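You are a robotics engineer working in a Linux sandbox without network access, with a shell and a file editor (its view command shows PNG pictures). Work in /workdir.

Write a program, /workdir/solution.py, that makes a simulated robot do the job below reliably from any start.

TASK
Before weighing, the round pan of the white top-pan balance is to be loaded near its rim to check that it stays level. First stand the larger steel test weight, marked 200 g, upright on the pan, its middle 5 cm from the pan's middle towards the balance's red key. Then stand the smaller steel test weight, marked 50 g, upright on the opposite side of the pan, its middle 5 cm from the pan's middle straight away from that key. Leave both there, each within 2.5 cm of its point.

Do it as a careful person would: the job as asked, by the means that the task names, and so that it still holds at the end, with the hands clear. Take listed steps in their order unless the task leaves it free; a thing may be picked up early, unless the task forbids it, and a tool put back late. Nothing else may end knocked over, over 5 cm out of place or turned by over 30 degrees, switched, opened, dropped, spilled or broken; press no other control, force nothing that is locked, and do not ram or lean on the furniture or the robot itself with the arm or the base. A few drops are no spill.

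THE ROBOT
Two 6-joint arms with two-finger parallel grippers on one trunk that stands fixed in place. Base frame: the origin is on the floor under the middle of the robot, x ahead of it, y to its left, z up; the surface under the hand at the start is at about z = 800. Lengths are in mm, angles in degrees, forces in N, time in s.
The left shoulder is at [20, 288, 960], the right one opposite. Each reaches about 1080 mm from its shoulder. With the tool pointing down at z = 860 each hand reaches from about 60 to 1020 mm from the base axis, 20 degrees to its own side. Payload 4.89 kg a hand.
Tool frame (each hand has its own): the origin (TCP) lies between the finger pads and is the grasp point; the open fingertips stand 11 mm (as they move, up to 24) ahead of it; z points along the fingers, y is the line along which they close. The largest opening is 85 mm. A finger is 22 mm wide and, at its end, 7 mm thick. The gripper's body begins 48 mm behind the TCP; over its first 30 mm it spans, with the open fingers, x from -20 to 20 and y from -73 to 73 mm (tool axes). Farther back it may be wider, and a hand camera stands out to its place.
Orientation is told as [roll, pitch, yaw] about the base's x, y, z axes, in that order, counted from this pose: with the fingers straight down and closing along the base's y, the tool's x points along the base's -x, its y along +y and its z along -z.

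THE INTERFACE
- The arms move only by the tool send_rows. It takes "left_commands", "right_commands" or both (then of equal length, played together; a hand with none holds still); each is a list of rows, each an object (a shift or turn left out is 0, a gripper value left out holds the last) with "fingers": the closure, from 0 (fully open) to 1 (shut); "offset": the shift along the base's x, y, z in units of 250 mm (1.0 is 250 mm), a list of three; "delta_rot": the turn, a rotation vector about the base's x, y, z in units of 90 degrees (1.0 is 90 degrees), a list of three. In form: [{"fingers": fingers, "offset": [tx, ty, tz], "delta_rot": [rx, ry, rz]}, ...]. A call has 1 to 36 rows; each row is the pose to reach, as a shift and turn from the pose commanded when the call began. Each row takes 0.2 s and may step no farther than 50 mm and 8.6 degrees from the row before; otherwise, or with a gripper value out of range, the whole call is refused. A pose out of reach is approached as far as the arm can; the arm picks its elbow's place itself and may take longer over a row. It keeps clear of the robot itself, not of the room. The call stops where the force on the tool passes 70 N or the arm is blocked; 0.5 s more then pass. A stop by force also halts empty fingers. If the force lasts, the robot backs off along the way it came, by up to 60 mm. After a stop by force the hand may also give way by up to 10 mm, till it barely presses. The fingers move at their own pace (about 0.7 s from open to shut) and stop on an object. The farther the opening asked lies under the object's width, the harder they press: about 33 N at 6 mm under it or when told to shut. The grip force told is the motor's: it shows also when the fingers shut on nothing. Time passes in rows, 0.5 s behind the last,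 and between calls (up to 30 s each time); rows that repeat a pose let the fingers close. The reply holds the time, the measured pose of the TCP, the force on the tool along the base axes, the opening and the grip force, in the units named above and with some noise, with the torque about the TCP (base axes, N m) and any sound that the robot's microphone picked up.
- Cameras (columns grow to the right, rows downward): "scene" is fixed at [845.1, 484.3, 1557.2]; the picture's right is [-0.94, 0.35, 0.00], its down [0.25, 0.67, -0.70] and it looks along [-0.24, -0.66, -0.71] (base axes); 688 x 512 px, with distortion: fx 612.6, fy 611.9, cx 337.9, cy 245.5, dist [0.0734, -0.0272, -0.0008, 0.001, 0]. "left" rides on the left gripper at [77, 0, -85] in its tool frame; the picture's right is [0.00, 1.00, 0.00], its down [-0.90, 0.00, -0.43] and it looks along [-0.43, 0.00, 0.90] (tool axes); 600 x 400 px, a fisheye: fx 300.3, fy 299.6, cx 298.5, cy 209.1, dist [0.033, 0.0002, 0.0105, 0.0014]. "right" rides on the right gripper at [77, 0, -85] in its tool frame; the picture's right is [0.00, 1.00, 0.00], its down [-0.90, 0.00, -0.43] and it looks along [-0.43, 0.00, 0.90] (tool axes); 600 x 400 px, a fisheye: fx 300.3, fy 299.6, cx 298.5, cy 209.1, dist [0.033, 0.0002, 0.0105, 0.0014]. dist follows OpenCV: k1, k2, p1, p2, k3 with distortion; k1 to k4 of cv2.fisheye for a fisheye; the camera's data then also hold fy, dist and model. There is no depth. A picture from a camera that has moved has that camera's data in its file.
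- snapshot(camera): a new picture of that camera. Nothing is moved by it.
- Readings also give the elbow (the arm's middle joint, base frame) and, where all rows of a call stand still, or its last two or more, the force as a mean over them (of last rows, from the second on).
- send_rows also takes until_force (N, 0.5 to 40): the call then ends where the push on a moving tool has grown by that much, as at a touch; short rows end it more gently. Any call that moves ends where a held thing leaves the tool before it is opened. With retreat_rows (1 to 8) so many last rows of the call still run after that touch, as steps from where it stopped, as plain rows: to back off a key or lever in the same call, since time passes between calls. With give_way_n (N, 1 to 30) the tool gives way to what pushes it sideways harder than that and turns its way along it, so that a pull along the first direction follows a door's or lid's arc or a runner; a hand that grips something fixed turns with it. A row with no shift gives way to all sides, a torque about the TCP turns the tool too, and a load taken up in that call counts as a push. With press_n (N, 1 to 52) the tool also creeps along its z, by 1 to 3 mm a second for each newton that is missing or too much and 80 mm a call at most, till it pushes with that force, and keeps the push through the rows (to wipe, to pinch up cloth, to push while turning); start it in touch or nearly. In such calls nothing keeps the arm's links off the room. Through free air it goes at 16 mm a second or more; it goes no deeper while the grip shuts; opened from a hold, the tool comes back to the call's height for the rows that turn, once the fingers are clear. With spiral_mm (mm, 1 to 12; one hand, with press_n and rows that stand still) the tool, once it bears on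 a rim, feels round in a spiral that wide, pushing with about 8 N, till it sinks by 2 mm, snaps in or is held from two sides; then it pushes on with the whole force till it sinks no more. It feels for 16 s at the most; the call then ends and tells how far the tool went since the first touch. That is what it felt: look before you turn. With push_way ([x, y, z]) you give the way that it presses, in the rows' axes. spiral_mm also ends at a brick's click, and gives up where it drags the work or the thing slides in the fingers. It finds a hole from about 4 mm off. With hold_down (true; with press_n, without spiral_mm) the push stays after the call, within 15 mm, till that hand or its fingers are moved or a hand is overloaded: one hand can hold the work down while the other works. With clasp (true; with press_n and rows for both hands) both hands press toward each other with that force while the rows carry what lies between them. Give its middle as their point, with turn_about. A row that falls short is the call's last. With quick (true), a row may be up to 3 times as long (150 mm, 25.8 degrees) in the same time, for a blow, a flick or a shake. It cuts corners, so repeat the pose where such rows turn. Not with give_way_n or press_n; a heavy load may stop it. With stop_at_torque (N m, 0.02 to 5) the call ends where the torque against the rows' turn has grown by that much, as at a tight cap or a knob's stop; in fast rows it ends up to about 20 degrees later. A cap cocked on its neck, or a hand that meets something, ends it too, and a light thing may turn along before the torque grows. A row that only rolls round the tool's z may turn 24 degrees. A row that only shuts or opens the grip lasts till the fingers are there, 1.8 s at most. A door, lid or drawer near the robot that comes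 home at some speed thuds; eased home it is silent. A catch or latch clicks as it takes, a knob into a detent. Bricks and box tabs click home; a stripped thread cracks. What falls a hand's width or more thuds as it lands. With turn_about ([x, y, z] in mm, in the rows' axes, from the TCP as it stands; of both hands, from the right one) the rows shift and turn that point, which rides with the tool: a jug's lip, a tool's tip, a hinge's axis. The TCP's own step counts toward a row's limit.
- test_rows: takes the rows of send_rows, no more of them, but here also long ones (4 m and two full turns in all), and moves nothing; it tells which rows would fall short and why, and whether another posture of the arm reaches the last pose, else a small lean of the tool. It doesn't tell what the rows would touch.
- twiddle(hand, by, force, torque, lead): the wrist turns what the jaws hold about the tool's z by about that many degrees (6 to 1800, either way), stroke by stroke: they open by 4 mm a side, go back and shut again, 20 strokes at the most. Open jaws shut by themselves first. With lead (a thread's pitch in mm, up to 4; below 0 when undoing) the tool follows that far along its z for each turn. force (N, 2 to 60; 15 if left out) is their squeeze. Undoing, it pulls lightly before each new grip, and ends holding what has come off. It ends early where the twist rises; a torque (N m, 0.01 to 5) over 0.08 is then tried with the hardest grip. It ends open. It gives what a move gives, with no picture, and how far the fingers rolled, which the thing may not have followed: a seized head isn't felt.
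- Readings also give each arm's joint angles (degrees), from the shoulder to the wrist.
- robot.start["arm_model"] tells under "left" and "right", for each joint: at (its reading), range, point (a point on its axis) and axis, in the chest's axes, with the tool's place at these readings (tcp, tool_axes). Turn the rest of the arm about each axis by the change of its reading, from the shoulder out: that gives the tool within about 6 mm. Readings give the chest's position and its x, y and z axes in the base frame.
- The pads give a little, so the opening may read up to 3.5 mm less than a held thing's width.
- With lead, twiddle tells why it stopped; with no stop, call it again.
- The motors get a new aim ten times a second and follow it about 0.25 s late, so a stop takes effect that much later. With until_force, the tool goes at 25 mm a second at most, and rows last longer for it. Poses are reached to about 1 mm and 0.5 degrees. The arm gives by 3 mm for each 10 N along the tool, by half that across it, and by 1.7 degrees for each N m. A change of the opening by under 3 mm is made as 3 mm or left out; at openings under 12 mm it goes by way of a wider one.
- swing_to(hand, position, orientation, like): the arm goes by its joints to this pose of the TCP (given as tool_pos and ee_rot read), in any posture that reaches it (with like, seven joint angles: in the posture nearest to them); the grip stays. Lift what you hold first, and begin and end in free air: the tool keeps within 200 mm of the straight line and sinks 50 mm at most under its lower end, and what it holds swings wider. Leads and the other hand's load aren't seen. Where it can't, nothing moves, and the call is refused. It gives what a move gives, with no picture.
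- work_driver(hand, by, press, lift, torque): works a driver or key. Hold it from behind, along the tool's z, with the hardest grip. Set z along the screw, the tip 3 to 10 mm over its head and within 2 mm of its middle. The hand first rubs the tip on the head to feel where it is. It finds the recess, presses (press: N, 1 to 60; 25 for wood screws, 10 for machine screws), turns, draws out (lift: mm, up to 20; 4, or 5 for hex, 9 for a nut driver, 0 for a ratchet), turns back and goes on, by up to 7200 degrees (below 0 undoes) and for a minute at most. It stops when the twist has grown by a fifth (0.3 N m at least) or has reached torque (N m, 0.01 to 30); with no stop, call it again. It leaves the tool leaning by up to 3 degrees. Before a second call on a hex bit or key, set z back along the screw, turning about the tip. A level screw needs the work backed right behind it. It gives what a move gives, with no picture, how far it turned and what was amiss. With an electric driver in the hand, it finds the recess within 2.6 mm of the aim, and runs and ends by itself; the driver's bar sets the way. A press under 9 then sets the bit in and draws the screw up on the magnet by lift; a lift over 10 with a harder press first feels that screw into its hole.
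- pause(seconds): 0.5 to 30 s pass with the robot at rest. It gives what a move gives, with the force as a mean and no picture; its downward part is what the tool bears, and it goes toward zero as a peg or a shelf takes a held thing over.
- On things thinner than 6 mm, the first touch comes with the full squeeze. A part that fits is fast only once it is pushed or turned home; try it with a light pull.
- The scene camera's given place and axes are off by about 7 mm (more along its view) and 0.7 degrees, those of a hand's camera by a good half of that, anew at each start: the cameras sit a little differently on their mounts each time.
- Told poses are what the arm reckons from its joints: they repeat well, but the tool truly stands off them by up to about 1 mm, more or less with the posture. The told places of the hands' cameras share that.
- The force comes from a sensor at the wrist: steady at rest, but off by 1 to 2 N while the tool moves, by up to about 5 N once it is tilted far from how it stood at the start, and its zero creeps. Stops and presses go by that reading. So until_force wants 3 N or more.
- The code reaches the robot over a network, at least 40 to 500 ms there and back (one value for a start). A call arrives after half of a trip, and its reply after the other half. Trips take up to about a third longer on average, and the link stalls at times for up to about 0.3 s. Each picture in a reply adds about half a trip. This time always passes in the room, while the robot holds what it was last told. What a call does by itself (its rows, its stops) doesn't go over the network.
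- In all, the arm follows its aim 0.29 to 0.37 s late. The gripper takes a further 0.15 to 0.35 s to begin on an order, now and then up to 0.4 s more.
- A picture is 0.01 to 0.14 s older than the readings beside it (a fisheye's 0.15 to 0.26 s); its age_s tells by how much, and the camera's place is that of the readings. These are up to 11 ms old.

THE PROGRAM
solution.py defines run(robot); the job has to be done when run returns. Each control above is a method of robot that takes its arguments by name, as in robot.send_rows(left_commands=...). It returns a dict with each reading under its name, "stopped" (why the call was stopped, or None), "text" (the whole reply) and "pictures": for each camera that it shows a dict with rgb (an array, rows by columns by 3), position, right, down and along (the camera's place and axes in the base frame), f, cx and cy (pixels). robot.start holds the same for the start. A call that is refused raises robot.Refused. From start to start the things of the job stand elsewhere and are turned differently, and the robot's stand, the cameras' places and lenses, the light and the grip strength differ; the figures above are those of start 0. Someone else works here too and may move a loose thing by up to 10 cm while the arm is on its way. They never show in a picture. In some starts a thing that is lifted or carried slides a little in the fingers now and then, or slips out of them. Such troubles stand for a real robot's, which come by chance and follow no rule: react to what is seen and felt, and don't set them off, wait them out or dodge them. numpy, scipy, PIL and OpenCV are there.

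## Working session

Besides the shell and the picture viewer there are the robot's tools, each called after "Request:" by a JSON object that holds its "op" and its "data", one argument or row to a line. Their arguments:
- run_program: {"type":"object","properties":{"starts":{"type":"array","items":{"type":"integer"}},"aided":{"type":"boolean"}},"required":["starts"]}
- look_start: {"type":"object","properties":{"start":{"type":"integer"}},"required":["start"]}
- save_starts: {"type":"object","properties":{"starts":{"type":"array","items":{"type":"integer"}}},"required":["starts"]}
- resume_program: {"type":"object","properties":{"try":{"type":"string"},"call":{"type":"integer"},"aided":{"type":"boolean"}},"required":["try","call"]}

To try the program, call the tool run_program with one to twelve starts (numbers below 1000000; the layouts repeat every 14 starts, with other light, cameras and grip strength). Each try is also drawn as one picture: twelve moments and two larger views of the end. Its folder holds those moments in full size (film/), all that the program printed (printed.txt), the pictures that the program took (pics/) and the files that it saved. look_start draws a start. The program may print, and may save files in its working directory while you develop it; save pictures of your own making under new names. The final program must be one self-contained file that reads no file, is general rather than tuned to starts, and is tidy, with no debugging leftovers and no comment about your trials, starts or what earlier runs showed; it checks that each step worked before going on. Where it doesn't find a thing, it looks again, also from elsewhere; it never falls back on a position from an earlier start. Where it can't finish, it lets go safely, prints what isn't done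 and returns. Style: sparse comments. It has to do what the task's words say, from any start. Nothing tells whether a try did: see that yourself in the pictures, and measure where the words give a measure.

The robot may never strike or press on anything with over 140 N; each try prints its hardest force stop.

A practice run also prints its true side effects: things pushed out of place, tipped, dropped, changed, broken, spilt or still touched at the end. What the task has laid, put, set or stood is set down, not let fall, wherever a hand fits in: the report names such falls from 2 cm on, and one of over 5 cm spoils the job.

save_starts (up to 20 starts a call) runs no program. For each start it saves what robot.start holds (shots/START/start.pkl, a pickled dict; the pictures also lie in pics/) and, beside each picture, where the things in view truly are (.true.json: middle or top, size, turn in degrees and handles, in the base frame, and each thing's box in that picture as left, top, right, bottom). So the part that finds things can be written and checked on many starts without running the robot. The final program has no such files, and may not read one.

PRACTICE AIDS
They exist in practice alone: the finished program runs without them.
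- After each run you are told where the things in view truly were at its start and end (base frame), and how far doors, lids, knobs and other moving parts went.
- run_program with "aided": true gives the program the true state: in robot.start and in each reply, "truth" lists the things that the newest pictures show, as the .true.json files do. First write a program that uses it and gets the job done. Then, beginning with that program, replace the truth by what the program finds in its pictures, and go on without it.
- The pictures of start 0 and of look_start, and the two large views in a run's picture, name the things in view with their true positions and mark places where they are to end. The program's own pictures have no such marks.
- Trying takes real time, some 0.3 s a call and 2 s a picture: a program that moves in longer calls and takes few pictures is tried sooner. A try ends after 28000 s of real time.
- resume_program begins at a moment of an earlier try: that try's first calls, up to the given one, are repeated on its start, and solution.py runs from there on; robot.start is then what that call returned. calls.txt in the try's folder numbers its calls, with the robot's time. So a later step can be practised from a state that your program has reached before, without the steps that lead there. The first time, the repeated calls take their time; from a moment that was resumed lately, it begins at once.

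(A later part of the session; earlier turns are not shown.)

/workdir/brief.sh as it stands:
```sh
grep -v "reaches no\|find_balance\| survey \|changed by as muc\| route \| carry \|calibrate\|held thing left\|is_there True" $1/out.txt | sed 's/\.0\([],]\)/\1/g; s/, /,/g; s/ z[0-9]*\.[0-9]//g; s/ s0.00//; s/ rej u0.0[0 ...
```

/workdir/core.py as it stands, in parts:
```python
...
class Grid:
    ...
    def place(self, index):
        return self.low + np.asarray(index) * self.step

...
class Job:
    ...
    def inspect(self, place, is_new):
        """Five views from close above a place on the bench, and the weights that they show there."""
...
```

Request:
{"op": "run_program", "data": {
  "starts": [30,36,37,38,39],
  "aided": true
}}

```text
start 30: the program ran to its end; ended at 1256 s after 1100 calls; force stops 0; side effects: none; picture: runs/014_start30/film.png
truly, at the start (base frame, mm): test weight middle [487.0, -138.0, 822.0], turned -110.0 degrees; top pan balance pan top [820.0, 50.0, 872.0], turned -90.0 degrees; test weight middle [581.0, 29.0, 814.0], turned 160.0 degrees; acidity meter electrode holder middle [804.0, -333.0, 1052.0], slid to 0.1 (shut 0.0, open 110.0); glass beaker middle [645.0, -270.0, 836.0], turned -90.0 degrees; glass beaker middle [645.0, -360.0, 836.0], turned -90.0 degrees; sample bottle cap middle [635.0, -90.0, 897.0], turned -90.0 degrees; glass beaker middle [645.0, -180.0, 836.0], turned -90.0 degrees; acidity meter cal key middle [742.0, -240.0, 842.0], slid to -0.0 (shut 0.0, open 3.0); glass beaker middle [660.0, -450.0, 847.0], turned -90.0 degrees; tag printer print key middle [740.0, 335.0, 890.0], slid to -0.0 (shut 0.0, open 3.0); acidity meter read key middle [742.0, -200.0, 842.0], slid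 to -0.0 (shut 0.0, open 3.0); mortar middle [610.0, 220.0, 832.0], turned -90.0 degrees; acidity meter power key middle [742.0, -160.0, 842.0], slid to -0.0 (shut 0.0, open 3.0); tag printer power key middle [740.0, 410.0, 890.0], slid to -0.0 (shut 0.0, open 3.0); sample bottle middle [635.0, -90.0, 851.0], turned -90.0 degrees
truly, at the end (base frame, mm): test weight middle [774.0, 69.0, 894.0], turned -74.0 degrees; top pan balance pan top [820.0, 50.0, 872.0], turned -90.0 degrees; test weight middle [866.0, 31.0, 886.0], turned 86.0 degrees; mortar middle [610.0, 220.0, 832.0], turned -90.0 degrees; top pan balance power key middle [661.0, 115.0, 839.0], slid to -0.0 (shut 0.0, open 3.0); top pan balance tare key middle [661.0, 50.0, 839.0], slid to -0.0 (shut 0.0, open 3.0); top pan balance cal key middle [661.0, -15.0, 839.0], slid to -0.0 (shut 0.0, open 3.0); sample bottle cap middle [635.0, -90.0, 897.0], turned -90.0 degrees; pestle middle [553.0, 380.0, 817.0], turned -82.0 degrees; sample bottle middle [635.0, -90.0, 851.0], turned -90.0 degrees; tag printer print key middle [740.0, 335.0, 890.0], slid to -0.0 (shut 0.0, open 3.0); top pan balance middle [780.0, 50.0, 836.0], turned -90.0 degrees; tag printer power key middle [740.0, 410.0, 890.0], slid to -0.0 (shut 0.0, open 3.0); glass beaker middle [645.0, -180.0, 836.0], turned -90.0 degrees; tag printer lid middle [835.0, 370.0, 921.0], turned to -0.0 degrees (shut 0.0, open 100.0); lab towel middle [436.0, 517.0, 801.0], its own corners [[342.0, 657.0, 802.0], [348.0, 381.0, 802.0], [522.0, 380.0, 801.0], [515.0, 656.0, 801.0]], 100% lying open
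truly, parts that move: acidity meter electrode holder slides from 0 (shut) to 110 (open) mm: 0.1 at the start, 0.1 to 0.1 on the way, 0.1 at the end; acidity meter cal key slides from 0 (shut) to 3 (open) mm: -0 at the start, -0 to -0 on the way, -0 at the end; tag printer print key slides from 0 (shut) to 3 (open) mm: -0 at the start, -0 to -0 on the way, -0 at the end; acidity meter read key slides from 0 (shut) to 3 (open) mm: -0 at the start, -0 to -0 on the way, -0 at the end; acidity meter power key slides from 0 (shut) to 3 (open) mm: -0 at the start, -0 to -0 on the way, -0 at the end; tag printer power key slides from 0 (shut) to 3 (open) mm: -0 at the start, -0 to -0 on the way, -0 at the end; pellet press pump lever turns from 0 (shut) to 28 (open) degrees: -0 at the start, -0 to -0 on the way, -0 at the end; tag printer lid turns from 0 (shut) to 100 (open) degrees: -0 at the start, -0 to -0 on the way, -0 at the end
The 200 g weight: dropped on purpose. Looking again.
The 50 g weight: dropped on purpose. Looking again.
The 50 g weight: dropped on purpose. Looking again.
Both weights stand at their points on the pan.

start 36: the program ran to its end; ended at 1189 s after 1012 calls; force stops 0; side effects: none; picture: runs/014_start36/film.png
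truly, at the start (base frame, mm): test weight middle [485.0, 6.0, 822.0], turned 119.0 degrees; top pan balance pan top [820.0, 0.0, 872.0], turned -90.0 degrees; test weight middle [515.0, -172.0, 814.0], turned 148.0 degrees; sample bottle cap middle [635.0, -140.0, 897.0], turned -90.0 degrees; acidity meter electrode holder middle [804.0, -383.0, 1052.0], slid to 0.1 (shut 0.0, open 110.0); mortar middle [610.0, 170.0, 832.0], turned -90.0 degrees; glass beaker middle [645.0, -230.0, 836.0], turned -90.0 degrees; glass beaker middle [645.0, -320.0, 836.0], turned -90.0 degrees; sample bottle middle [635.0, -140.0, 851.0], turned -90.0 degrees; top pan balance power key middle [661.0, 65.0, 839.0], slid to -0.0 (shut 0.0, open 3.0); tag printer print key middle [740.0, 285.0, 890.0], slid to -0.0 (shut 0.0, open 3.0); glass beaker middle [645.0, -410.0, 836.0], turned -90.0 degrees; acidity meter read key middle [742.0, -250.0, 842.0], slid to -0.0 (shut 0.0, open 3.0); acidity meter cal key middle [742.0, -290.0, 842.0], slid to -0.0 (shut 0.0, open 3.0); acidity meter power key middle [742.0, -210.0, 842.0], slid to -0.0 (shut 0.0, open 3.0); pestle middle [553.0, 330.0, 817.0], turned -82.0 degrees
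truly, at the end (base frame, mm): test weight middle [773.0, 18.0, 894.0], turned 37.0 degrees; top pan balance pan top [820.0, 0.0, 872.0], turned -90.0 degrees; test weight middle [866.0, -19.0, 886.0], turned -105.0 degrees; mortar middle [610.0, 170.0, 832.0], turned -90.0 degrees; top pan balance power key middle [661.0, 65.0, 839.0], slid to -0.0 (shut 0.0, open 3.0); pestle middle [553.0, 330.0, 817.0], turned -82.0 degrees; top pan balance tare key middle [661.0, 0.0, 839.0], slid to -0.0 (shut 0.0, open 3.0); tag printer print key middle [740.0, 285.0, 890.0], slid to -0.0 (shut 0.0, open 3.0); top pan balance cal key middle [661.0, -65.0, 839.0], slid to -0.0 (shut 0.0, open 3.0); sample bottle cap middle [635.0, -140.0, 897.0], turned -90.0 degrees; tag printer power key middle [740.0, 360.0, 890.0], slid to -0.0 (shut 0.0, open 3.0); sample bottle middle [635.0, -140.0, 851.0], turned -90.0 degrees; lab towel middle [436.0, 467.0, 801.0], its own corners [[342.0, 607.0, 802.0], [348.0, 331.0, 802.0], [522.0, 330.0, 801.0], [515.0, 606.0, 801.0]], 100% lying open; top pan balance middle [780.0, 0.0, 836.0], turned -90.0 degrees; tag printer lid middle [835.0, 320.0, 921.0], turned to -0.0 degrees (shut 0.0, open 100.0); tag printer middle [773.0, 320.0, 848.0], turned -90.0 degrees
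truly, parts that move: acidity meter electrode holder slides from 0 (shut) to 110 (open) mm: 0.1 at the start, 0.1 to 0.1 on the way, 0.1 at the end; top pan balance power key slides from 0 (shut) to 3 (open) mm: -0 at the start, -0 to -0 on the way, -0 at the end; tag printer print key slides from 0 (shut) to 3 (open) mm: -0 at the start, -0 to -0 on the way, -0 at the end; acidity meter read key slides from 0 (shut) to 3 (open) mm: -0 at the start, -0 to -0 on the way, -0 at the end; acidity meter cal key slides from 0 (shut) to 3 (open) mm: -0 at the start, -0 to -0 on the way, -0 at the end; acidity meter power key slides from 0 (shut) to 3 (open) mm: -0 at the start, -0 to -0 on the way, -0 at the end; top pan balance tare key slides from 0 (shut) to 3 (open) mm: -0 at the start, -0 to -0 on the way, -0 at the end; tag printer power key slides from 0 (shut) to 3 (open) mm: -0 at the start, -0 to -0 on the way, -0 at the end
The 200 g weight: dropped on purpose. Looking again.
The 50 g weight: dropped on purpose. Looking again.
The 50 g weight: dropped on purpose. Looking again.
Both weights stand at their points on the pan.

start 37: the program ran to its end; ended at 1280 s after 1012 calls; force stops 0; side effects: none; picture: runs/014_start37/film.png
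truly, at the start (base frame, mm): test weight middle [516.0, -36.0, 822.0], turned 94.0 degrees; top pan balance pan top [920.0, 100.0, 872.0], turned -90.0 degrees; test weight middle [669.0, 123.0, 814.0], turned 126.0 degrees; mortar middle [710.0, 270.0, 832.0], turned -90.0 degrees; tag printer print key middle [840.0, 385.0, 890.0], slid to -0.0 (shut 0.0, open 3.0); sample bottle cap middle [735.0, -40.0, 897.0], turned -90.0 degrees; top pan balance power key middle [761.0, 165.0, 839.0], slid to -0.0 (shut 0.0, open 3.0); pestle middle [653.0, 430.0, 817.0], turned -82.0 degrees; tag printer power key middle [840.0, 460.0, 890.0], slid to -0.0 (shut 0.0, open 3.0); glass beaker middle [745.0, -130.0, 836.0], turned -90.0 degrees; top pan balance tare key middle [761.0, 100.0, 839.0], slid to -0.0 (shut 0.0, open 3.0); sample bottle middle [735.0, -40.0, 851.0], turned -90.0 degrees; glass beaker middle [745.0, -220.0, 836.0], turned -90.0 degrees; tag printer lid middle [935.0, 420.0, 921.0], turned to -0.0 degrees (shut 0.0, open 100.0); glass beaker middle [745.0, -310.0, 836.0], turned -90.0 degrees; top pan balance cal key middle [761.0, 35.0, 839.0], slid to -0.0 (shut 0.0, open 3.0)
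truly, at the end (base frame, mm): test weight middle [873.0, 119.0, 894.0], turned -4.0 degrees; top pan balance pan top [920.0, 100.0, 872.0], turned -90.0 degrees; test weight middle [966.0, 81.0, 886.0], turned 77.0 degrees; mortar middle [710.0, 270.0, 832.0], turned -90.0 degrees; top pan balance power key middle [761.0, 165.0, 839.0], slid to -0.0 (shut 0.0, open 3.0); top pan balance tare key middle [761.0, 100.0, 839.0], slid to -0.0 (shut 0.0, open 3.0); sample bottle cap middle [735.0, -40.0, 897.0], turned -90.0 degrees; top pan balance cal key middle [761.0, 35.0, 839.0], slid to -0.0 (shut 0.0, open 3.0); sample bottle middle [735.0, -40.0, 851.0], turned -90.0 degrees; pestle middle [653.0, 430.0, 817.0], turned -82.0 degrees; glass beaker middle [745.0, -130.0, 836.0], turned -90.0 degrees; tag printer print key middle [840.0, 385.0, 890.0], slid to -0.0 (shut 0.0, open 3.0)
truly, parts that move: tag printer print key slides from 0 (shut) to 3 (open) mm: -0 at the start, -0 to -0 on the way, -0 at the end; top pan balance power key slides from 0 (shut) to 3 (open) mm: -0 at the start, -0 to -0 on the way, -0 at the end; tag printer power key slides from 0 (shut) to 3 (open) mm: -0 at the start, -0 to -0 on the way, -0 at the end; top pan balance tare key slides from 0 (shut) to 3 (open) mm: -0 at the start, -0 to -0 on the way, -0 at the end; tag printer lid turns from 0 (shut) to 100 (open) degrees: -0 at the start, -0 to -0 on the way, -0 at the end; top pan balance cal key slides from 0 (shut) to 3 (open) mm: -0 at the start, -0 to -0 on the way, -0 at the end; pellet press pump lever turns from 0 (shut) to 28 (open) degrees: -0 at the start, -0 to -0 on the way, -0 at the end; acidity meter power key slides from 0 (shut) to 3 (open) mm: -0 at the start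, -0 to -0 on the way, -0 at the end
The 200 g weight: dropped on purpose. Looking again.
The 200 g weight: the fingers did not get hold of it. Looking again.
The 50 g weight: dropped on purpose. Looking again.
The 50 g weight: dropped on purpose. Looking again.
Both weights stand at their points on the pan.

start 38: the program ran to its end; ended at 647 s after 690 calls; force stops 0; side effects: weight tipped; weight on the floor; picture: runs/014_start38/film.png
truly, at the start (base frame, mm): test weight middle [559.0, -173.0, 822.0], turned -5.0 degrees; top pan balance pan top [920.0, 50.0, 872.0], turned -90.0 degrees; test weight middle [463.0, -311.0, 814.0], turned -94.0 degrees; sample bottle cap middle [735.0, -90.0, 897.0], turned -90.0 degrees; mortar middle [710.0, 220.0, 832.0], turned -90.0 degrees; top pan balance power key middle [761.0, 115.0, 839.0], slid to -0.0 (shut 0.0, open 3.0); glass beaker middle [745.0, -270.0, 836.0], turned -90.0 degrees; top pan balance tare key middle [761.0, 50.0, 839.0], slid to -0.0 (shut 0.0, open 3.0); glass beaker middle [745.0, -180.0, 836.0], turned -90.0 degrees; sample bottle middle [735.0, -90.0, 851.0], turned -90.0 degrees; glass beaker middle [745.0, -360.0, 836.0], turned -90.0 degrees; pestle middle [653.0, 380.0, 817.0], turned -82.0 degrees; acidity meter electrode holder middle [904.0, -333.0, 1052.0], slid to 0.1 (shut 0.0, open 110.0); top pan balance cal key middle [761.0, -15.0, 839.0], slid to -0.0 (shut 0.0, open 3.0); tag printer print key middle [840.0, 335.0, 890.0], slid to -0.0 (shut 0.0, open 3.0); glass beaker middle [760.0, -450.0, 847.0], turned -90.0 degrees
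truly, at the end (base frame, mm): test weight middle [176.0, -178.0, 15.0], turned 0.0 degrees; top pan balance pan top [920.0, 50.0, 872.0], turned -90.0 degrees; test weight middle [463.0, -311.0, 814.0], turned -94.0 degrees; mortar middle [710.0, 220.0, 832.0], turned -90.0 degrees; top pan balance power key middle [761.0, 115.0, 839.0], slid to -0.0 (shut 0.0, open 3.0); top pan balance tare key middle [761.0, 50.0, 839.0], slid to -0.0 (shut 0.0, open 3.0); pestle middle [653.0, 380.0, 817.0], turned -82.0 degrees; sample bottle cap middle [735.0, -90.0, 897.0], turned -90.0 degrees; top pan balance cal key middle [761.0, -15.0, 839.0], slid to -0.0 (shut 0.0, open 3.0); sample bottle middle [735.0, -90.0, 851.0], turned -90.0 degrees; tag printer print key middle [840.0, 335.0, 890.0], slid to -0.0 (shut 0.0, open 3.0); lab towel middle [536.0, 517.0, 801.0], its own corners [[442.0, 657.0, 802.0], [448.0, 381.0, 802.0], [622.0, 380.0, 801.0], [615.0, 656.0, 801.0]], 100% lying open
truly, parts that move: top pan balance power key slides from 0 (shut) to 3 (open) mm: -0 at the start, -0 to -0 on the way, -0 at the end; top pan balance tare key slides from 0 (shut) to 3 (open) mm: -0 at the start, -0 to -0 on the way, -0 at the end; acidity meter electrode holder slides from 0 (shut) to 110 (open) mm: 0.1 at the start, 0.1 to 0.1 on the way, 0.1 at the end; top pan balance cal key slides from 0 (shut) to 3 (open) mm: -0 at the start, -0 to -0 on the way, -0 at the end; tag printer print key slides from 0 (shut) to 3 (open) mm: -0 at the start, -0 to -0 on the way, -0 at the end; acidity meter power key slides from 0 (shut) to 3 (open) mm: -0 at the start, -0 to -0 on the way, -0 at the end; hotplate stirrer heat dial turns from 0 (shut) to 240 (open) degrees: 0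 at the start, 0 to 0 on the way, 0 at the end; hotplate stirrer stir dial turns from 0 (shut) to 240 (open) degrees: 0 at the start, 0 to 0 on the way, 0 at the end
The 200 g weight: dropped on purpose. Looking again.
Not done: the 200 g weight was not seen standing at its point on the pan.
Not done: the 50 g weight was not seen standing at its point on the pan.

start 39: the program ran to its end; ended at 1224 s after 920 calls; force stops 0; side effects: none; picture: runs/014_start39/film.png
truly, at the start (base frame, mm): test weight middle [444.0, -88.0, 822.0], turned -58.0 degrees; top pan balance pan top [870.0, 50.0, 872.0], turned -90.0 degrees; test weight middle [550.0, -171.0, 814.0], turned 83.0 degrees; acidity meter electrode holder middle [854.0, -333.0, 1052.0], slid to 0.1 (shut 0.0, open 110.0); glass beaker middle [695.0, -270.0, 836.0], turned -90.0 degrees; glass beaker middle [695.0, -360.0, 836.0], turned -90.0 degrees; glass beaker middle [695.0, -180.0, 836.0], turned -90.0 degrees; sample bottle cap middle [685.0, -90.0, 897.0], turned -90.0 degrees; acidity meter cal key middle [792.0, -240.0, 842.0], slid to -0.0 (shut 0.0, open 3.0); glass beaker middle [710.0, -450.0, 847.0], turned -90.0 degrees; acidity meter read key middle [792.0, -200.0, 842.0], slid to -0.0 (shut 0.0, open 3.0); mortar middle [660.0, 220.0, 832.0], turned -90.0 degrees; acidity meter power key middle [792.0, -160.0, 842.0], slid to -0.0 (shut 0.0, open 3.0); sample bottle middle [685.0, -90.0, 851.0], turned -90.0 degrees; top pan balance power key middle [711.0, 115.0, 839.0], slid to -0.0 (shut 0.0, open 3.0); hotplate stirrer heat dial middle [715.0, -545.0, 860.0], turned to 0.0 degrees (shut 0.0, open 240.0)
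truly, at the end (base frame, mm): test weight middle [824.0, 68.0, 894.0], turned -71.0 degrees; top pan balance pan top [870.0, 50.0, 872.0], turned -90.0 degrees; test weight middle [917.0, 30.0, 886.0], turned 121.0 degrees; mortar middle [660.0, 220.0, 832.0], turned -90.0 degrees; top pan balance power key middle [711.0, 115.0, 839.0], slid to -0.0 (shut 0.0, open 3.0); top pan balance tare key middle [711.0, 50.0, 839.0], slid to -0.0 (shut 0.0, open 3.0); pestle middle [603.0, 380.0, 817.0], turned -82.0 degrees; top pan balance cal key middle [711.0, -15.0, 839.0], slid to -0.0 (shut 0.0, open 3.0); sample bottle cap middle [685.0, -90.0, 897.0], turned -90.0 degrees; sample bottle middle [685.0, -90.0, 851.0], turned -90.0 degrees; tag printer print key middle [790.0, 335.0, 890.0], slid to -0.0 (shut 0.0, open 3.0); top pan balance middle [830.0, 50.0, 836.0], turned -90.0 degrees; tag printer power key middle [790.0, 410.0, 890.0], slid to -0.0 (shut 0.0, open 3.0); lab towel middle [486.0, 517.0, 801.0], its own corners [[392.0, 657.0, 802.0], [398.0, 381.0, 802.0], [572.0, 380.0, 801.0], [565.0, 656.0, 801.0]], 100% lying open; glass beaker middle [695.0, -180.0, 836.0], turned -90.0 degrees
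truly, parts that move: acidity meter electrode holder slides from 0 (shut) to 110 (open) mm: 0.1 at the start, 0.1 to 0.1 on the way, 0.1 at the end; acidity meter cal key slides from 0 (shut) to 3 (open) mm: -0 at the start, -0 to -0 on the way, -0 at the end; acidity meter read key slides from 0 (shut) to 3 (open) mm: -0 at the start, -0 to -0 on the way, -0 at the end; acidity meter power key slides from 0 (shut) to 3 (open) mm: -0 at the start, -0 to -0 on the way, -0 at the end; top pan balance power key slides from 0 (shut) to 3 (open) mm: -0 at the start, -0 to -0 on the way, -0 at the end; hotplate stirrer heat dial turns from 0 (shut) to 240 (open) degrees: 0 at the start, 0 to 0 on the way, 0 at the end; tag printer print key slides from 0 (shut) to 3 (open) mm: -0 at the start, -0 to -0 on the way, -0 at the end; top pan balance tare key slides from 0 (shut) to 3 (open) mm: -0 at the start, -0 to -0 on the way, -0 at the end
The 200 g weight: dropped on purpose. Looking again.
The 50 g weight: dropped on purpose. Looking again.
The 50 g weight: the carry was stopped. Looking again.
The 50 g weight: dropped on purpose. Looking again.
Both weights stand at their points on the pan.
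```

```bash
cd /workdir; cat > tiny.sh <<'E'
sh brief.sh $1 | grep -v "check_pan  rej\|on purpose\|check_pan 200 g [^;]* up s[^;]*$\|plan place.*tight [0-9] put.*tight 0\|inspect.* up s0.[3-6]\|transfer ok T:31@[^ ]*/0 19@[^ ]*/0" | head -${2:-40}
E
for d in runs/014_*; do echo == $d; sh tiny.sh $d; done
```

```text
== runs/014_start30
  124 FORCED DROP at [308,-88] [511,-38,853,61,55]  T:31@[552,-9,815]/90 19@[581,29,814]/0
  210 inspect [544,-10] new: 200 g [543,-9.7] knob 18 s0.24
  210 plan shift [543,-10,826,18,0] tight 1 put [464,68,826,15,0] tight 0 -> 200 g [464,67.5] knob 15 
  235 transfer ok T:31@[471,72,815]/90 19@[581,29,814]/0 
  318 inspect [462,72] new: 200 g [462.2,71.5] knob 12 s0.30
  318 plan stand [472,74,827,12,-40] tight 0 put [458,66,826,15,50] tight 0 -> 200 g [470,69] up 
  562 FORCED DROP at [234,-27] [585,23,854,57,-8]  T:31@[774,69,894]/0 19@[604,62,810]/90
  650 inspect [598,66] new: 50 g [597.1,68] knob 12 s0.33
  650 plan shift [597,68,826,12,0] tight 0 put [520,51,826,195,0] tight 0 -> 50 g [519.5,51] knob 195 
  681 transfer ok T:31@[774,69,894]/0 19@[516,42,810]/90 
  767 inspect [520,45] new: 50 g [519.5,44] knob 198 s0.34
  767 plan stand [502,38,826,18,50] tight 0 put [515,67,828,105,-40] tight 0 -> 50 g [519.5,51] up 
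  906 FORCED DROP at [-11,-32] [830,18,925,33,-8]  T:31@[774,69,894]/0 19@[842,23,882]/90
  928 check_pan 50 g [836.8,21.1] knob 30 s0.30; 200 g [772.1,68.1] up s0.30 rej u0.11 l0.00
  972 plan shift [837,21,897,30,0] tight 0 put [520,51,826,195,0] tight 0 -> 50 g [519.5,51] knob 195 
 1006 transfer ok T:31@[774,69,894]/0 19@[514,51,810]/90 
 1092 inspect [516,54] new: 50 g [516.4,53.1] knob 198 s0.33
 1092 plan stand [499,48,826,18,50] tight 0 put [515,67,828,105,-40] tight 0 -> 50 g [519.5,51] up 
 1249 check_pan 50 g [864.7,30.8] up s0.34; 200 g [772,68.6] up s0.29 rej u0.11 l0.00
 1256 END  T:31@[774,69,894]/0 19@[866,31,886]/0
== runs/014_start36
  123 FORCED DROP at [153,32] [667,32,910,21,30]  T:31@[540,33,815]/90 19@[515,-172,814]/0
  213 inspect [533,34] new: 200 g [533.8,35] knob 0 s0.32
  213 plan shift [534,35,826,0,0] tight 0 put [521,2,826,195,0] tight 0 -> 200 g [521,1.5] knob 195 
  244 transfer ok T:31@[514,-1,815]/90 19@[515,-172,814]/0 
  336 inspect [521,2] new: 200 g [521.3,1.6] knob 192 s0.36
  336 plan stand [510,-1,826,12,50] tight 0 put [518,12,827,105,-40] tight 0 -> 200 g [521,1.5] up 
  589 FORCED DROP at [77,-32] [743,-32,926,25,-8]  T:31@[773,18,894]/0 19@[475,21,810]/92
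  677 inspect [476,99] new: 50 g [476.7,97] knob 354 s0.27
  677 plan shift [477,97,826,-6,0] tight 0 put [521,0,826,195,0] tight 0 -> 50 g [521,0] knob 555 
  709 transfer ok T:31@[773,18,894]/0 19@[518,-2,810]/90 
  797 inspect [523,0] new: 50 g [522.7,-1] knob 198 s0.30
  797 plan stand [506,-7,826,18,50] tight 0 put [517,18,828,105,-40] tight 0 -> 50 g [521,1.5] up 
 1019 inspect [580,-50] new: 50 g [578.6,-52.2] knob 144 s0.30
 1019 plan stand [565,-43,828,144,-40] tight 0 put [526,-16,826,105,50] tight 0 -> 50 g [521,1.5] up 
 1182 check_pan 50 g [866.8,-19] up s0.39; 200 g [773.6,17.4] up s0.34 rej u0.10 l0.05
 1189 END  T:31@[773,18,894]/0 19@[866,-19,886]/0
== runs/014_start37
  143 FORCED DROP at [110,32] [810,132,912,39,-8]  T:31@[701,166,815]/90 19@[667,122,814]/0
  244 inspect [705,160] new: 200 g [704.3,159.3] knob 108 s0.43
  244 plan shift [701,165,826,18,20] tight 56 put [554,68,826,105,20] tight 0 -> 200 g [560,70.5] knob 195 
  258 SETBACK the fingers did not get hold of it  T:31@[702,166,815]/90 19@[667,122,814]/0
  358 inspect [703,160] new: 200 g [703.4,159.1] knob 108 s0.44
  358 plan shift [702,164,825,288,0] tight 82 put [564,73,825,240,0] tight 0 -> 200 g [561.5,69] knob 60 
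  398 transfer ok T:31@[566,75,815]/90 19@[667,122,814]/0 
  500 inspect [562,69] new: 200 g [563.3,67.8] knob 60 s0.32
  500 plan stand [568,76,827,60,-40] tight 1 put [555,61,825,60,50] tight 0 -> 200 g [561.5,72] up 
  773 FORCED DROP at [166,-32] [754,68,900,51,30]  T:31@[873,119,894]/0 19@[642,71,810]/90
  872 inspect [638,70] new: 50 g [637.9,71.3] knob 0 s0.32
  872 plan shift [638,71,826,0,0] tight 0 put [620,100,826,195,0] tight 0 -> 50 g [620,100.5] knob 195 
  903 transfer ok T:31@[873,119,894]/0 19@[616,100,810]/90 
 1002 inspect [622,99] new: 50 g [620.2,101.8] knob 198 s0.39
 1002 plan stand [603,96,825,18,50] tight 0 put [616,117,827,105,-40] tight 0 -> 50 g [620,100.5] up 
 1155 FORCED DROP at [-32,-24] [953,75,921,10,30]  T:31@[873,119,894]/0 19@[961,78,886]/0
 1179 check_pan 200 g [871.1,118.9] up s0.35; 50 g [962.1,77.4] up s0.26 rej u0.10 l0.00
 1271 check_pan 200 g [871.3,118.8] up s0.36; 50 g [967.3,79.8] up s0.28 rej u0.11 l0.00
 1280 END  T:31@[873,119,894]/0 19@[966,81,886]/0
== runs/014_start38
  122 FORCED DROP at [168,32] [752,82,902,58,5]  T:31@[450,164,815]/90 19@[463,-311,814]/0
  219 inspect [650,433]:  rej u0.19 l0.18
  227 inspect [745,-343]:  rej u0.12 l0.19
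  227 advance NOT FOUND (15s)
  310 inspect [639,430]:  rej u0.19 l0.20
  334 inspect [722,-87]:  rej u0.15 l0.11
  334 advance NOT FOUND (14s)
  411 inspect [650,433]:  rej u0.18 l0.19
  437 inspect [652,319]:  rej u0.19 l0.17
  437 advance NOT FOUND (13s)
  516 inspect [641,429]:  rej u0.19 l0.20
  542 inspect [653,332]:  rej u0.20 l0.14
  542 advance NOT FOUND (13s)
  622 inspect [654,320]:  rej u0.19 l0.14
  629 inspect [731,-351]:  rej u0.15 l0.18
  642 inspect [644,423]:  rej u0.18 l0.19
  642 advance NOT FOUND (14s)
  647 END  T:31@[176,-178,15]/90 19@[463,-311,814]/0
== runs/014_start39
  139 FORCED DROP at [418,-129] [452,-79,853,27,30]  T:31@[455,-75,822]/0 19@[550,-171,814]/0
  398 FORCED DROP at [304,-158] [566,-107,853,42,-8]  T:31@[824,68,894]/0 19@[516,-135,810]/90
  502 inspect [517,-144] new: 50 g [514.8,-145.8] knob 144 s0.27
  502 plan stand [500,-135,826,-36,50] tight 0 put [566,66,828,105,-40] tight 0 -> 50 g [570.5,49.5] up 
  632 inspect [514,-151] new: 50 g [513.7,-149.8] knob 144 s0.28
  632 plan stand [499,-139,826,-36,50] tight 0 put [566,67,828,105,-40] tight 0 -> 50 g [570.5,51] up 
  794 FORCED DROP at [122,-32] [749,17,913,6,-8]  T:31@[824,68,894]/0 19@[657,25,810]/90
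  897 inspect [654,21] new: 50 g [653.4,25] knob 0 s0.24
  897 plan shift [653,25,826,0,0] tight 0 put [570,51,826,195,0] tight 0 -> 50 g [570.5,51] knob 195 
  929 transfer ok T:31@[824,68,894]/0 19@[566,51,810]/90 
 1033 inspect [570,55] new: 50 g [571.2,52.4] knob 198 s0.31
 1033 plan stand [554,47,826,18,50] tight 0 put [566,66,828,105,-40] tight 0 -> 50 g [570.5,49.5] up 
 1216 check_pan 50 g [916.6,29.3] up s0.39; 200 g [824.1,66.3] up s0.36 rej u0.12 l0.05
 1224 END  T:31@[824,68,894]/0 19@[917,30,886]/0
```

```bash
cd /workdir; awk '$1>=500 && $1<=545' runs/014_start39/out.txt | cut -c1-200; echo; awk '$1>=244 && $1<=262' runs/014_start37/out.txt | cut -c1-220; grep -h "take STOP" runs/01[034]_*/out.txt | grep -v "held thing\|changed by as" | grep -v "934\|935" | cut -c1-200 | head
```

```text
  502 inspect [517.0, -144.0] new: 50 g [514.8, -145.8] z799.4 knob 144 s0.27 rej u0.00 l0.00 T:31@[824.0, 68.0, 894.0]/0 19@[512.0, -141.0, 810.0]/90 
  502 plan stand [500.0, -135.0, 826.0, -36.0, 50.0] tight 0 put [566.0, 66.0, 828.0, 105.0, -40.0] tight 0 -> 50 g [570.5, 49.5] z799.4 up s0.00 
  502 route n26 z[48, 53, 57, 59, 60, 60, 58, 55, 51] 
  529 take STOP stopped in row 24 (left hand): the force on the tool changed by as muc at [500.0, -136.0, 826.0, -36.0, 50.0] w19.2 F[0.5, 0.9, -0.9] 
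  533 SETBACK the carry was stopped  T:31@[824.0, 68.0, 894.0]/0 19@[511.0, -145.0, 810.0]/90

  244 inspect [705.0, 160.0] new: 200 g [704.3, 159.3] z798.9 knob 108 s0.43 rej u0.00 l0.00 T:31@[702.0, 166.0, 815.0]/90 19@[667.0, 122.0, 814.0]/0 
  244 plan shift [701.0, 165.0, 826.0, 18.0, 20.0] tight 56 put [554.0, 68.0, 826.0, 105.0, 20.0] tight 0 -> 200 g [560.0, 70.5] z798.9 knob 195 s0.00 
  244 route n17 z[50, 100, 48, 48, 48, 48] 
  258 take STOP stopped in row 12 (left hand): the force on the tool changed by as muc at [701.0, 164.0, 835.0, 18.0, 20.0] w62.7 F[-1.1, -0.7, 0.3] 
  258 SETBACK the fingers did not get hold of it  T:31@[702.0, 166.0, 815.0]/90 19@[667.0, 122.0, 814.0]/0
```

View /workdir/runs/014_start37/film.png

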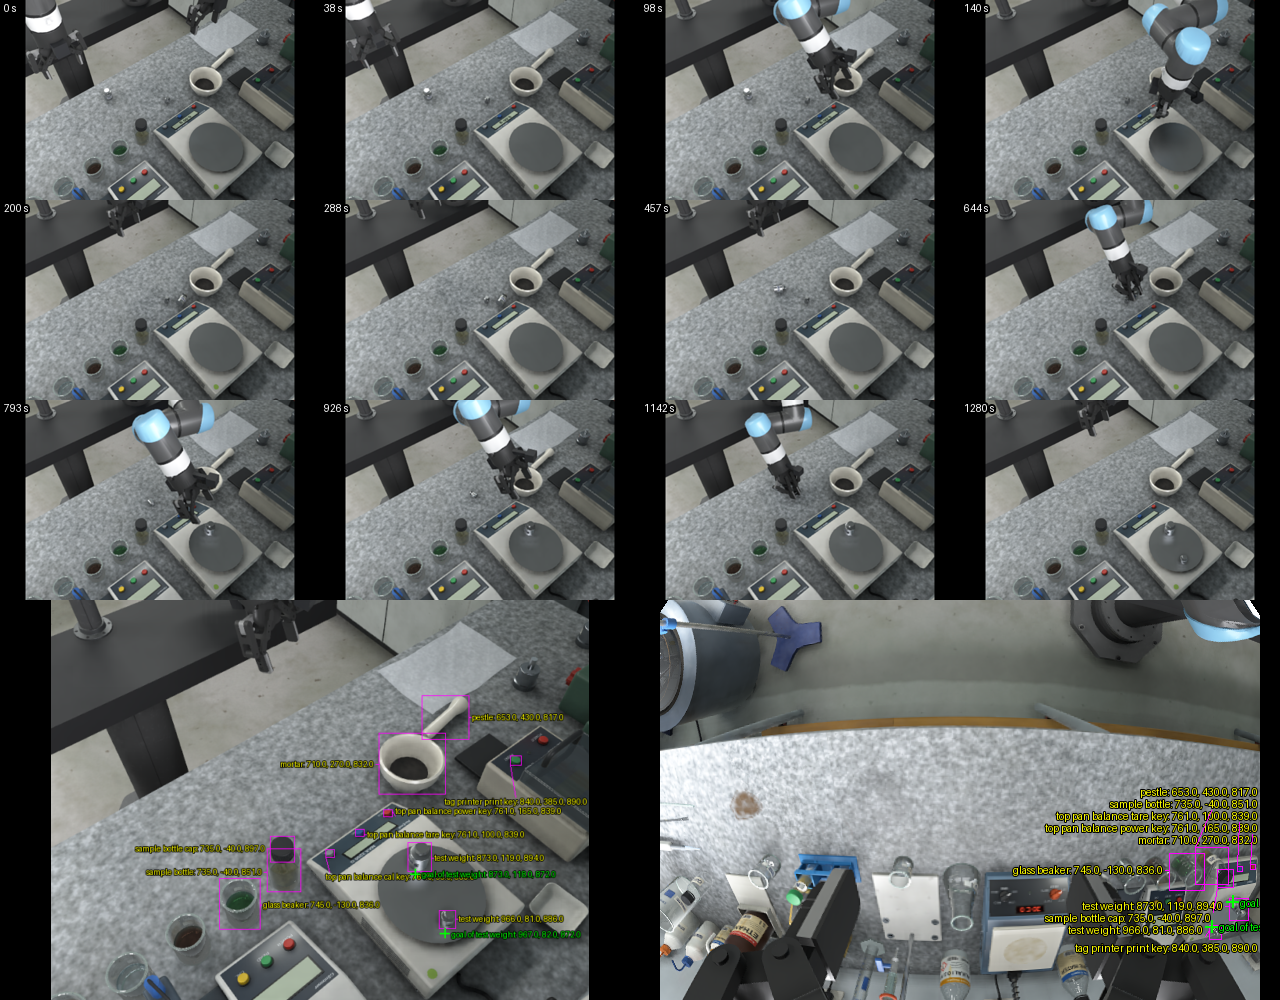

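```bash
cd /workdir && cp core.py solution.py && wc core.py && sed -n 1,330p core.py
```

```text
  953  5593 46700 core.py
"""Stands the 200 g and the 50 g test weight on opposite sides of the balance's pan.

The left hand does the work and finds everything with its own camera. Lengths are in mm and angles in degrees.
A pose is [x, y, z, azimuth, tilt]: the fingers point down, leaning by the tilt towards the azimuth.
"""
from dataclasses import dataclass
from functools import cache
from itertools import combinations, product

import cv2
import numpy as np
from scipy.ndimage import distance_transform_edt
from scipy.optimize import least_squares
from scipy.spatial.transform import Rotation

BENCH = 800.0
TALLEST = 110.0       # of the loose things on the bench
TRAVEL = 160.0        # height of the TCP over the bench between places
GOAL_OFFSET = 50.0
GOAL_TOLERANCE = 14.0
CLEARANCE = 22.0      # under a carried weight
SLIDE = 4.0           # the most that a weight may have slid when it is lifted to the pan
TIP_GAP = 2.5         # between the fingertips and what the weight rests on
SPARE_OPENING = 18.0
SQUEEZE = 6.0
FULL_OPENING = 85.0
FINGER_WIDTH = 22.0
ROWS = 24             # in one call, which so turns the hand by less than half a turn
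ROUNDS = 40
IDLE_ROUNDS = 5       # in a row without lifting a weight
UP = np.array([0.0, 0.0, 1.0])


class Setback(Exception):
    """A step did not work, and the round is to begin again."""


# Geometry

def heading(azimuth):
    return np.array([np.cos(np.radians(azimuth)), np.sin(np.radians(azimuth)), 0.0])


def attitude(azimuth, tilt):
    ahead, sin, cos = heading(azimuth), np.sin(np.radians(tilt)), np.cos(np.radians(tilt))
    return np.array([cos * ahead + sin * UP, [ahead[1], -ahead[0], 0], sin * ahead - cos * UP]).T


def wrapped(angle):
    return (angle + 180) % 360 - 180


def raised(pose, by):
    return pose + [0, 0, by, 0, 0]


def gap(a, b):
    return float(np.linalg.norm(a[:2] - b[:2]))


def steps(poses, stride, turn=7.0):
    """The way through the poses, without the first, in steps no longer than the stride and the turn."""
    way = []
    for a, b in zip(poses, poses[1:]):
        count = max(np.linalg.norm((b - a)[:3]) / stride, np.linalg.norm((b - a)[3:]) / turn, 1)
        way += list(np.linspace(a, b, int(np.ceil(count)) + 1)[1:])
    return way


def fingertips(opening):
    return np.interp(opening, (19, 31, 45, 85), (24.3, 23.6, 22.0, 11.0))


def hand_shape(opening):
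    """Points on the fingers, the gripper's body, the wrist and the camera, in the tool frame."""
    tip, half = fingertips(opening), opening / 2
    slices = [(tip - back, 11, np.array([half + 2, half + thick])) for back, thick in ((0, 7), (12, 7), (24, 10), (36, 18))]
    slices += [(-30, 18, np.linspace(half, max(half + 30, 55), 4))]
    slices += [(z, 20, np.linspace(0, max(half + 30, 63), 6)) for z in (-48, -75)]
    points = [(x, side * y, z) for z, width, ys in slices for x in (-width, 0, width) for y in ys for side in (-1, 1)]
    ring = [heading(angle) for angle in range(0, 360, 30)]
    for x, z, radius in ((0, -85, 40), (0, -115, 40), (0, -150, 42), (0, -190, 50), (0, -240, 70),
                         (-48, -80, 18), (-48, -105, 18), (-48, -130, 18), (80, -85, 18), (88, -112, 20)):
        points += [radius * way + (x, 0, z) for way in ring]
    return np.array(points)


@dataclass(frozen=True)
class Kind:
    """A test weight's shape: a cylinder with a neck and a knob.

    Its edge curves are (level places, heights, tangents), with complex numbers for level vectors.
    """
    name: str
    radius: float
    height: float

    @property
    def body(self):
        return 0.72 * self.height

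    def upright_edges(self):
        """The rims of body and knob, each whole and both by sectors, so that they must be seen all round."""
        ring = np.exp(2j * np.pi * np.arange(36) / 36)
        radii, heights = np.array([[[self.radius], [0.66 * self.radius]], [[self.body], [0.96 * self.height]]])
        rims = [(radius * ring, height, 1j * ring) for radius, height in zip(radii, heights)]
        return rims + [(radii * arc, heights, 1j * arc) for arc in np.split(ring, 6)]

    def lying_edges(self):
        """The lengthwise streaks of light on the body, and its two ends."""
        along, over = np.meshgrid(np.linspace(-0.42, 0.42, 6) * self.body, np.radians(np.linspace(-75, 75, 7)))
        arc = np.radians(np.linspace(-60, 60, 11))
        return [(x + 1j * self.radius * np.sin(angle), self.radius * (1 + np.cos(angle)), tangent)
                for x, angle, tangent in ((along.ravel(), over.ravel(), 1), (-self.body / 2, arc, 1j), (self.body / 2, arc, 1j))]


LARGE, SMALL = Kind("200 g", 15.2, 45.0), Kind("50 g", 9.6, 28.3)


@dataclass
class Weight:
    """A weight as seen: the middle of its body, and for a lying one the azimuth that its knob points to."""
    kind: Kind
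    place: np.ndarray
    floor: float
    knob: float = None
    score: float = 0.0

    @property
    def upright(self):
        return self.knob is None

    @property
    def middle(self):
        return np.r_[self.place, self.floor + (self.kind.body / 2 if self.upright else self.kind.radius)]

    def shape(self):
        kind = self.kind
        frame = np.eye(3) if self.upright else attitude(self.knob, 90)
        rings = ((0, 1), (kind.body / 2, 1), (kind.body, 1), (kind.height, 0.66))
        local = [share * kind.radius * heading(angle) + (level - kind.body / 2) * UP
                 for level, share in rings for angle in range(0, 360, 30)]
        return self.middle + np.array(local) @ frame.T


@dataclass
class Balance:
    """The middle of the pan's top and the red key; the housing's shape is laid out from these."""
    pan: np.ndarray
    key: np.ndarray
    RADIUS, STEP, HALF_WIDTH, BACK, TOP_END, FRONT, FRONT_DROP = 80.0, 12.0, 100.0, -100.0, 120.0, 180.0, 44.0
    KEY_DISTANCE, KEY_DROP, KEY_BEARING, LANE = 172.0, 31.0, 22.2, 32.0

    @property
    def key_azimuth(self):
        way = self.key - self.pan
        return np.degrees(np.arctan2(way[1], way[0]))

    @property
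    def facing(self):
        """The azimuth of someone who stands before the balance and faces it."""
        return wrapped(self.key_azimuth + self.KEY_BEARING + 180)

    @property
    def axes(self):
        return np.array([-heading(self.facing)[:2], heading(self.facing + 90)[:2]])

    def local(self, xy):
        """How far towards the front, and how far to the left of the pan's middle."""
        return np.moveaxis((xy - self.pan[:2]) @ self.axes.T, -1, 0)

    def covers(self, xy, margin=0.0):
        front, left = self.local(xy)
        return (np.abs(left) < self.HALF_WIDTH + margin) & (front > self.BACK - margin) & (front < self.FRONT + margin)

    def has_before_it(self, xy):
        """Whether a place is on the working strip of the bench, before the row of instruments."""
        front, left = self.local(xy)
        return (front > self.FRONT - 40) & (left > -520) & (left < 400) & ~self.covers(xy)

    def top(self, xy):
        front, left = self.local(xy)
        housing = np.interp(front, (self.TOP_END, self.FRONT), (self.STEP, self.FRONT_DROP))
        return self.pan[2] - np.where(np.hypot(front, left) < self.RADIUS, 0, housing)

    def shape(self):
        corners = product((self.BACK, self.TOP_END, self.FRONT), (-self.HALF_WIDTH, self.HALF_WIDTH))
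        xy = self.pan[:2] + np.array(list(corners)) @ self.axes
        return np.c_[xy, self.top(xy)]

    def goal(self, kind):
        return self.pan[:2] + (GOAL_OFFSET if kind is LARGE else -GOAL_OFFSET) * heading(self.key_azimuth)[:2]

    def lane(self, place):
        """The way from the bench to a place on the balance: over its low front and between two keys."""
        front, left = self.local(place)
        side = np.copysign(self.LANE, left)
        return self.pan[:2] + np.array([[self.FRONT + 45, side], [front + 35, side]]) @ self.axes


# Seeing

def blur(image, sigma):
    return cv2.GaussianBlur(image, (0, 0), sigma)


def slopes(image, sigma):
    smooth = blur(image, sigma)
    return cv2.Sobel(smooth, -1, 0, 1), cv2.Sobel(smooth, -1, 1, 0)


def peak(image):
    """The place of the maximum, between pixels, and its value."""
    index = np.array(np.unravel_index(np.argmax(image), image.shape))
    place = index.astype(float)
    for axis, step in enumerate(np.eye(2, dtype=int)):
        if 0 < index[axis] < image.shape[axis] - 1:
            before, top, after = (image[tuple(index + k * step)] for k in (-1, 0, 1))
            place[axis] += 0.5 * (after - before) / max(2 * top - before - after, 1e-9)
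    return place, float(image[tuple(index)])


class Grid:
    """A level raster in the base frame: rows run along x, columns along y."""

    def __init__(self, low, high, step):
        self.low, self.step = np.array(low[:2], float), step
        xs, ys = (np.arange(low[i], high[i], step, dtype=np.float32) for i in (0, 1))
        self.xy = np.stack(np.meshgrid(xs, ys, indexing="ij"), -1)
        self.shape = self.xy.shape[:2]

    @classmethod
    def around(cls, point, half, step):
        return cls(point[:2] - half, point[:2] + half, step)

    def at(self, z):
        return np.dstack([self.xy, np.full(self.shape, z, np.float32)])

    def place(self, index):
        return self.low + np.asarray(index) * self.step

    def distance(self, point):
        return np.linalg.norm(self.xy - point[:2], axis=-1)

    def disc(self, radius):
        half = int(radius / self.step)
        return (np.hypot(*np.mgrid[-half:half + 1, -half:half + 1]) <= radius / self.step).astype(np.uint8)

    def cover(self, xy, margin):
        """The mask of the points' convex hull, widened by a margin."""
        outline = cv2.convexHull(np.round((xy - self.low) / self.step).astype(np.int32)[:, ::-1].copy())
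        return cv2.dilate(cv2.fillConvexPoly(np.zeros(self.shape, np.uint8), outline, 1), self.disc(margin)) > 0

    def opened(self, mask, radius):
        """The mask without its parts that are too narrow for a disc."""
        return cv2.morphologyEx(mask.astype(np.uint8), cv2.MORPH_OPEN, self.disc(radius)) > 0

    def read(self, image, xy, outside=0.0):
        index = np.atleast_3d((xy - self.low) / self.step).astype(np.float32).reshape(-1, xy.shape[-2], 2)
        return cv2.remap(image, index[..., 1], index[..., 0], cv2.INTER_LINEAR, borderValue=outside)


class View:
    """A hand camera's picture, with the gripper masked out."""

    def __init__(self, picture, tcp, tool, opening, mount):
        self.rgb = picture["rgb"]
        self.grey = np.log(self.rgb.astype(np.float32).mean(2) + 12)
        self.focal = np.array([picture["f"], picture["fy"]], np.float32)
        self.middle = np.array([picture["cx"], picture["cy"]], np.float32)
        self.dist = [float(k) for k in picture["dist"]]
        self.told = np.array(picture["position"]), np.array([picture[k] for k in ("right", "down", "along")]).T
        self.correct(mount)
        self.clear = np.zeros(self.grey.shape, np.float32)
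        self.clear[3:-3, 3:-3] = 1
        inner = opening / 2 - 4
        boxes = (((-15, 15), (inner, inner + 22), (-30, fingertips(opening) + 4)),
                 ((-24, 24), (inner, 85), (-70, -12)), ((-30, 30), (0, 85), (-75, -42)))
        for side, box in product((-1, 1), boxes):
            corners = tcp + (np.array(list(product(*box))) * (1, side, 1)) @ tool.T
            cv2.fillConvexPoly(self.clear, cv2.convexHull(self.project(corners).astype(np.int32)), 0)

    def correct(self, mount):
        position, axes = self.told
        self.position = position + axes @ mount[:3]
        self.axes = axes @ Rotation.from_rotvec(mount[3:], degrees=True).as_matrix()

    def project(self, points):
        local = (points - self.position.astype(np.float32)).astype(np.float32) @ self.axes.astype(np.float32)
        radius = np.hypot(local[..., 0], local[..., 1]) + 1e-6
        angle = np.minimum(np.arctan2(radius, local[..., 2]), 1.5)
        k1, k2, k3, k4 = self.dist
        a2 = angle * angle
        bent = angle * (1 + a2 * (k1 + a2 * (k2 + a2 * (k3 + a2 * k4))))
        return local[..., :2] * (bent / radius)[..., None] * self.focal + self.middle

    def sample(self, points, image=None, slant=55):
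        """The picture's values at a sheet of points, and where these are in plain and steep enough view."""
        pixels = self.project(points)
        values = cv2.remap(self.grey if image is None else image, pixels, None, cv2.INTER_CUBIC,
                           borderMode=cv2.BORDER_REPLICATE)
        rays = self.position.astype(np.float32) - points
        steep = np.hypot(rays[..., 0], rays[..., 1]) < rays[..., 2] * np.tan(np.radians(slant))
        return values, (cv2.remap(self.clear, pixels, None, cv2.INTER_LINEAR) > 0.99) & steep


def grain_pairs(views, grid):
    """Patches of the bench that two views show: the views' numbers and where each puts the patch."""
    size, search = int(20 / grid.step), int(15 / grid.step)
    reach = size + search
    grains, inner = [], []
    for view in views:
        flat, valid = view.sample(grid.at(BENCH))
        grains.append(blur(flat, 1.2 / grid.step) - blur(flat, 5 / grid.step))
        inner.append(cv2.erode(valid.astype(np.uint8), np.ones((2 * reach + 1,) * 2), borderValue=0))
    pairs = []
    for row, col in product(*(range(0, length, 3 * size) for length in grid.shape)):
        for i, j in combinations([i for i, mask in enumerate(inner) if mask[row, col]], 2):
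            patch = grains[i][row - size:row + size + 1, col - size:col + size + 1]
            area = grains[j][row - reach:row + reach + 1, col - reach:col + reach + 1]
            index, best = peak(cv2.matchTemplate(area, patch, cv2.TM_CCOEFF_NORMED))
            if best > 0.7 and np.abs(index - search).max() < search - 1:
                pairs.append((i, j, *grid.place((row, col)), *grid.place(index - search + (row, col))))
    return np.array(pairs)


def calibrate(views, grid):
    """The camera's offset on its mount and the bench's height that make the views agree."""
    pairs = grain_pairs(views, grid)
    if len(pairs) < 30:
```

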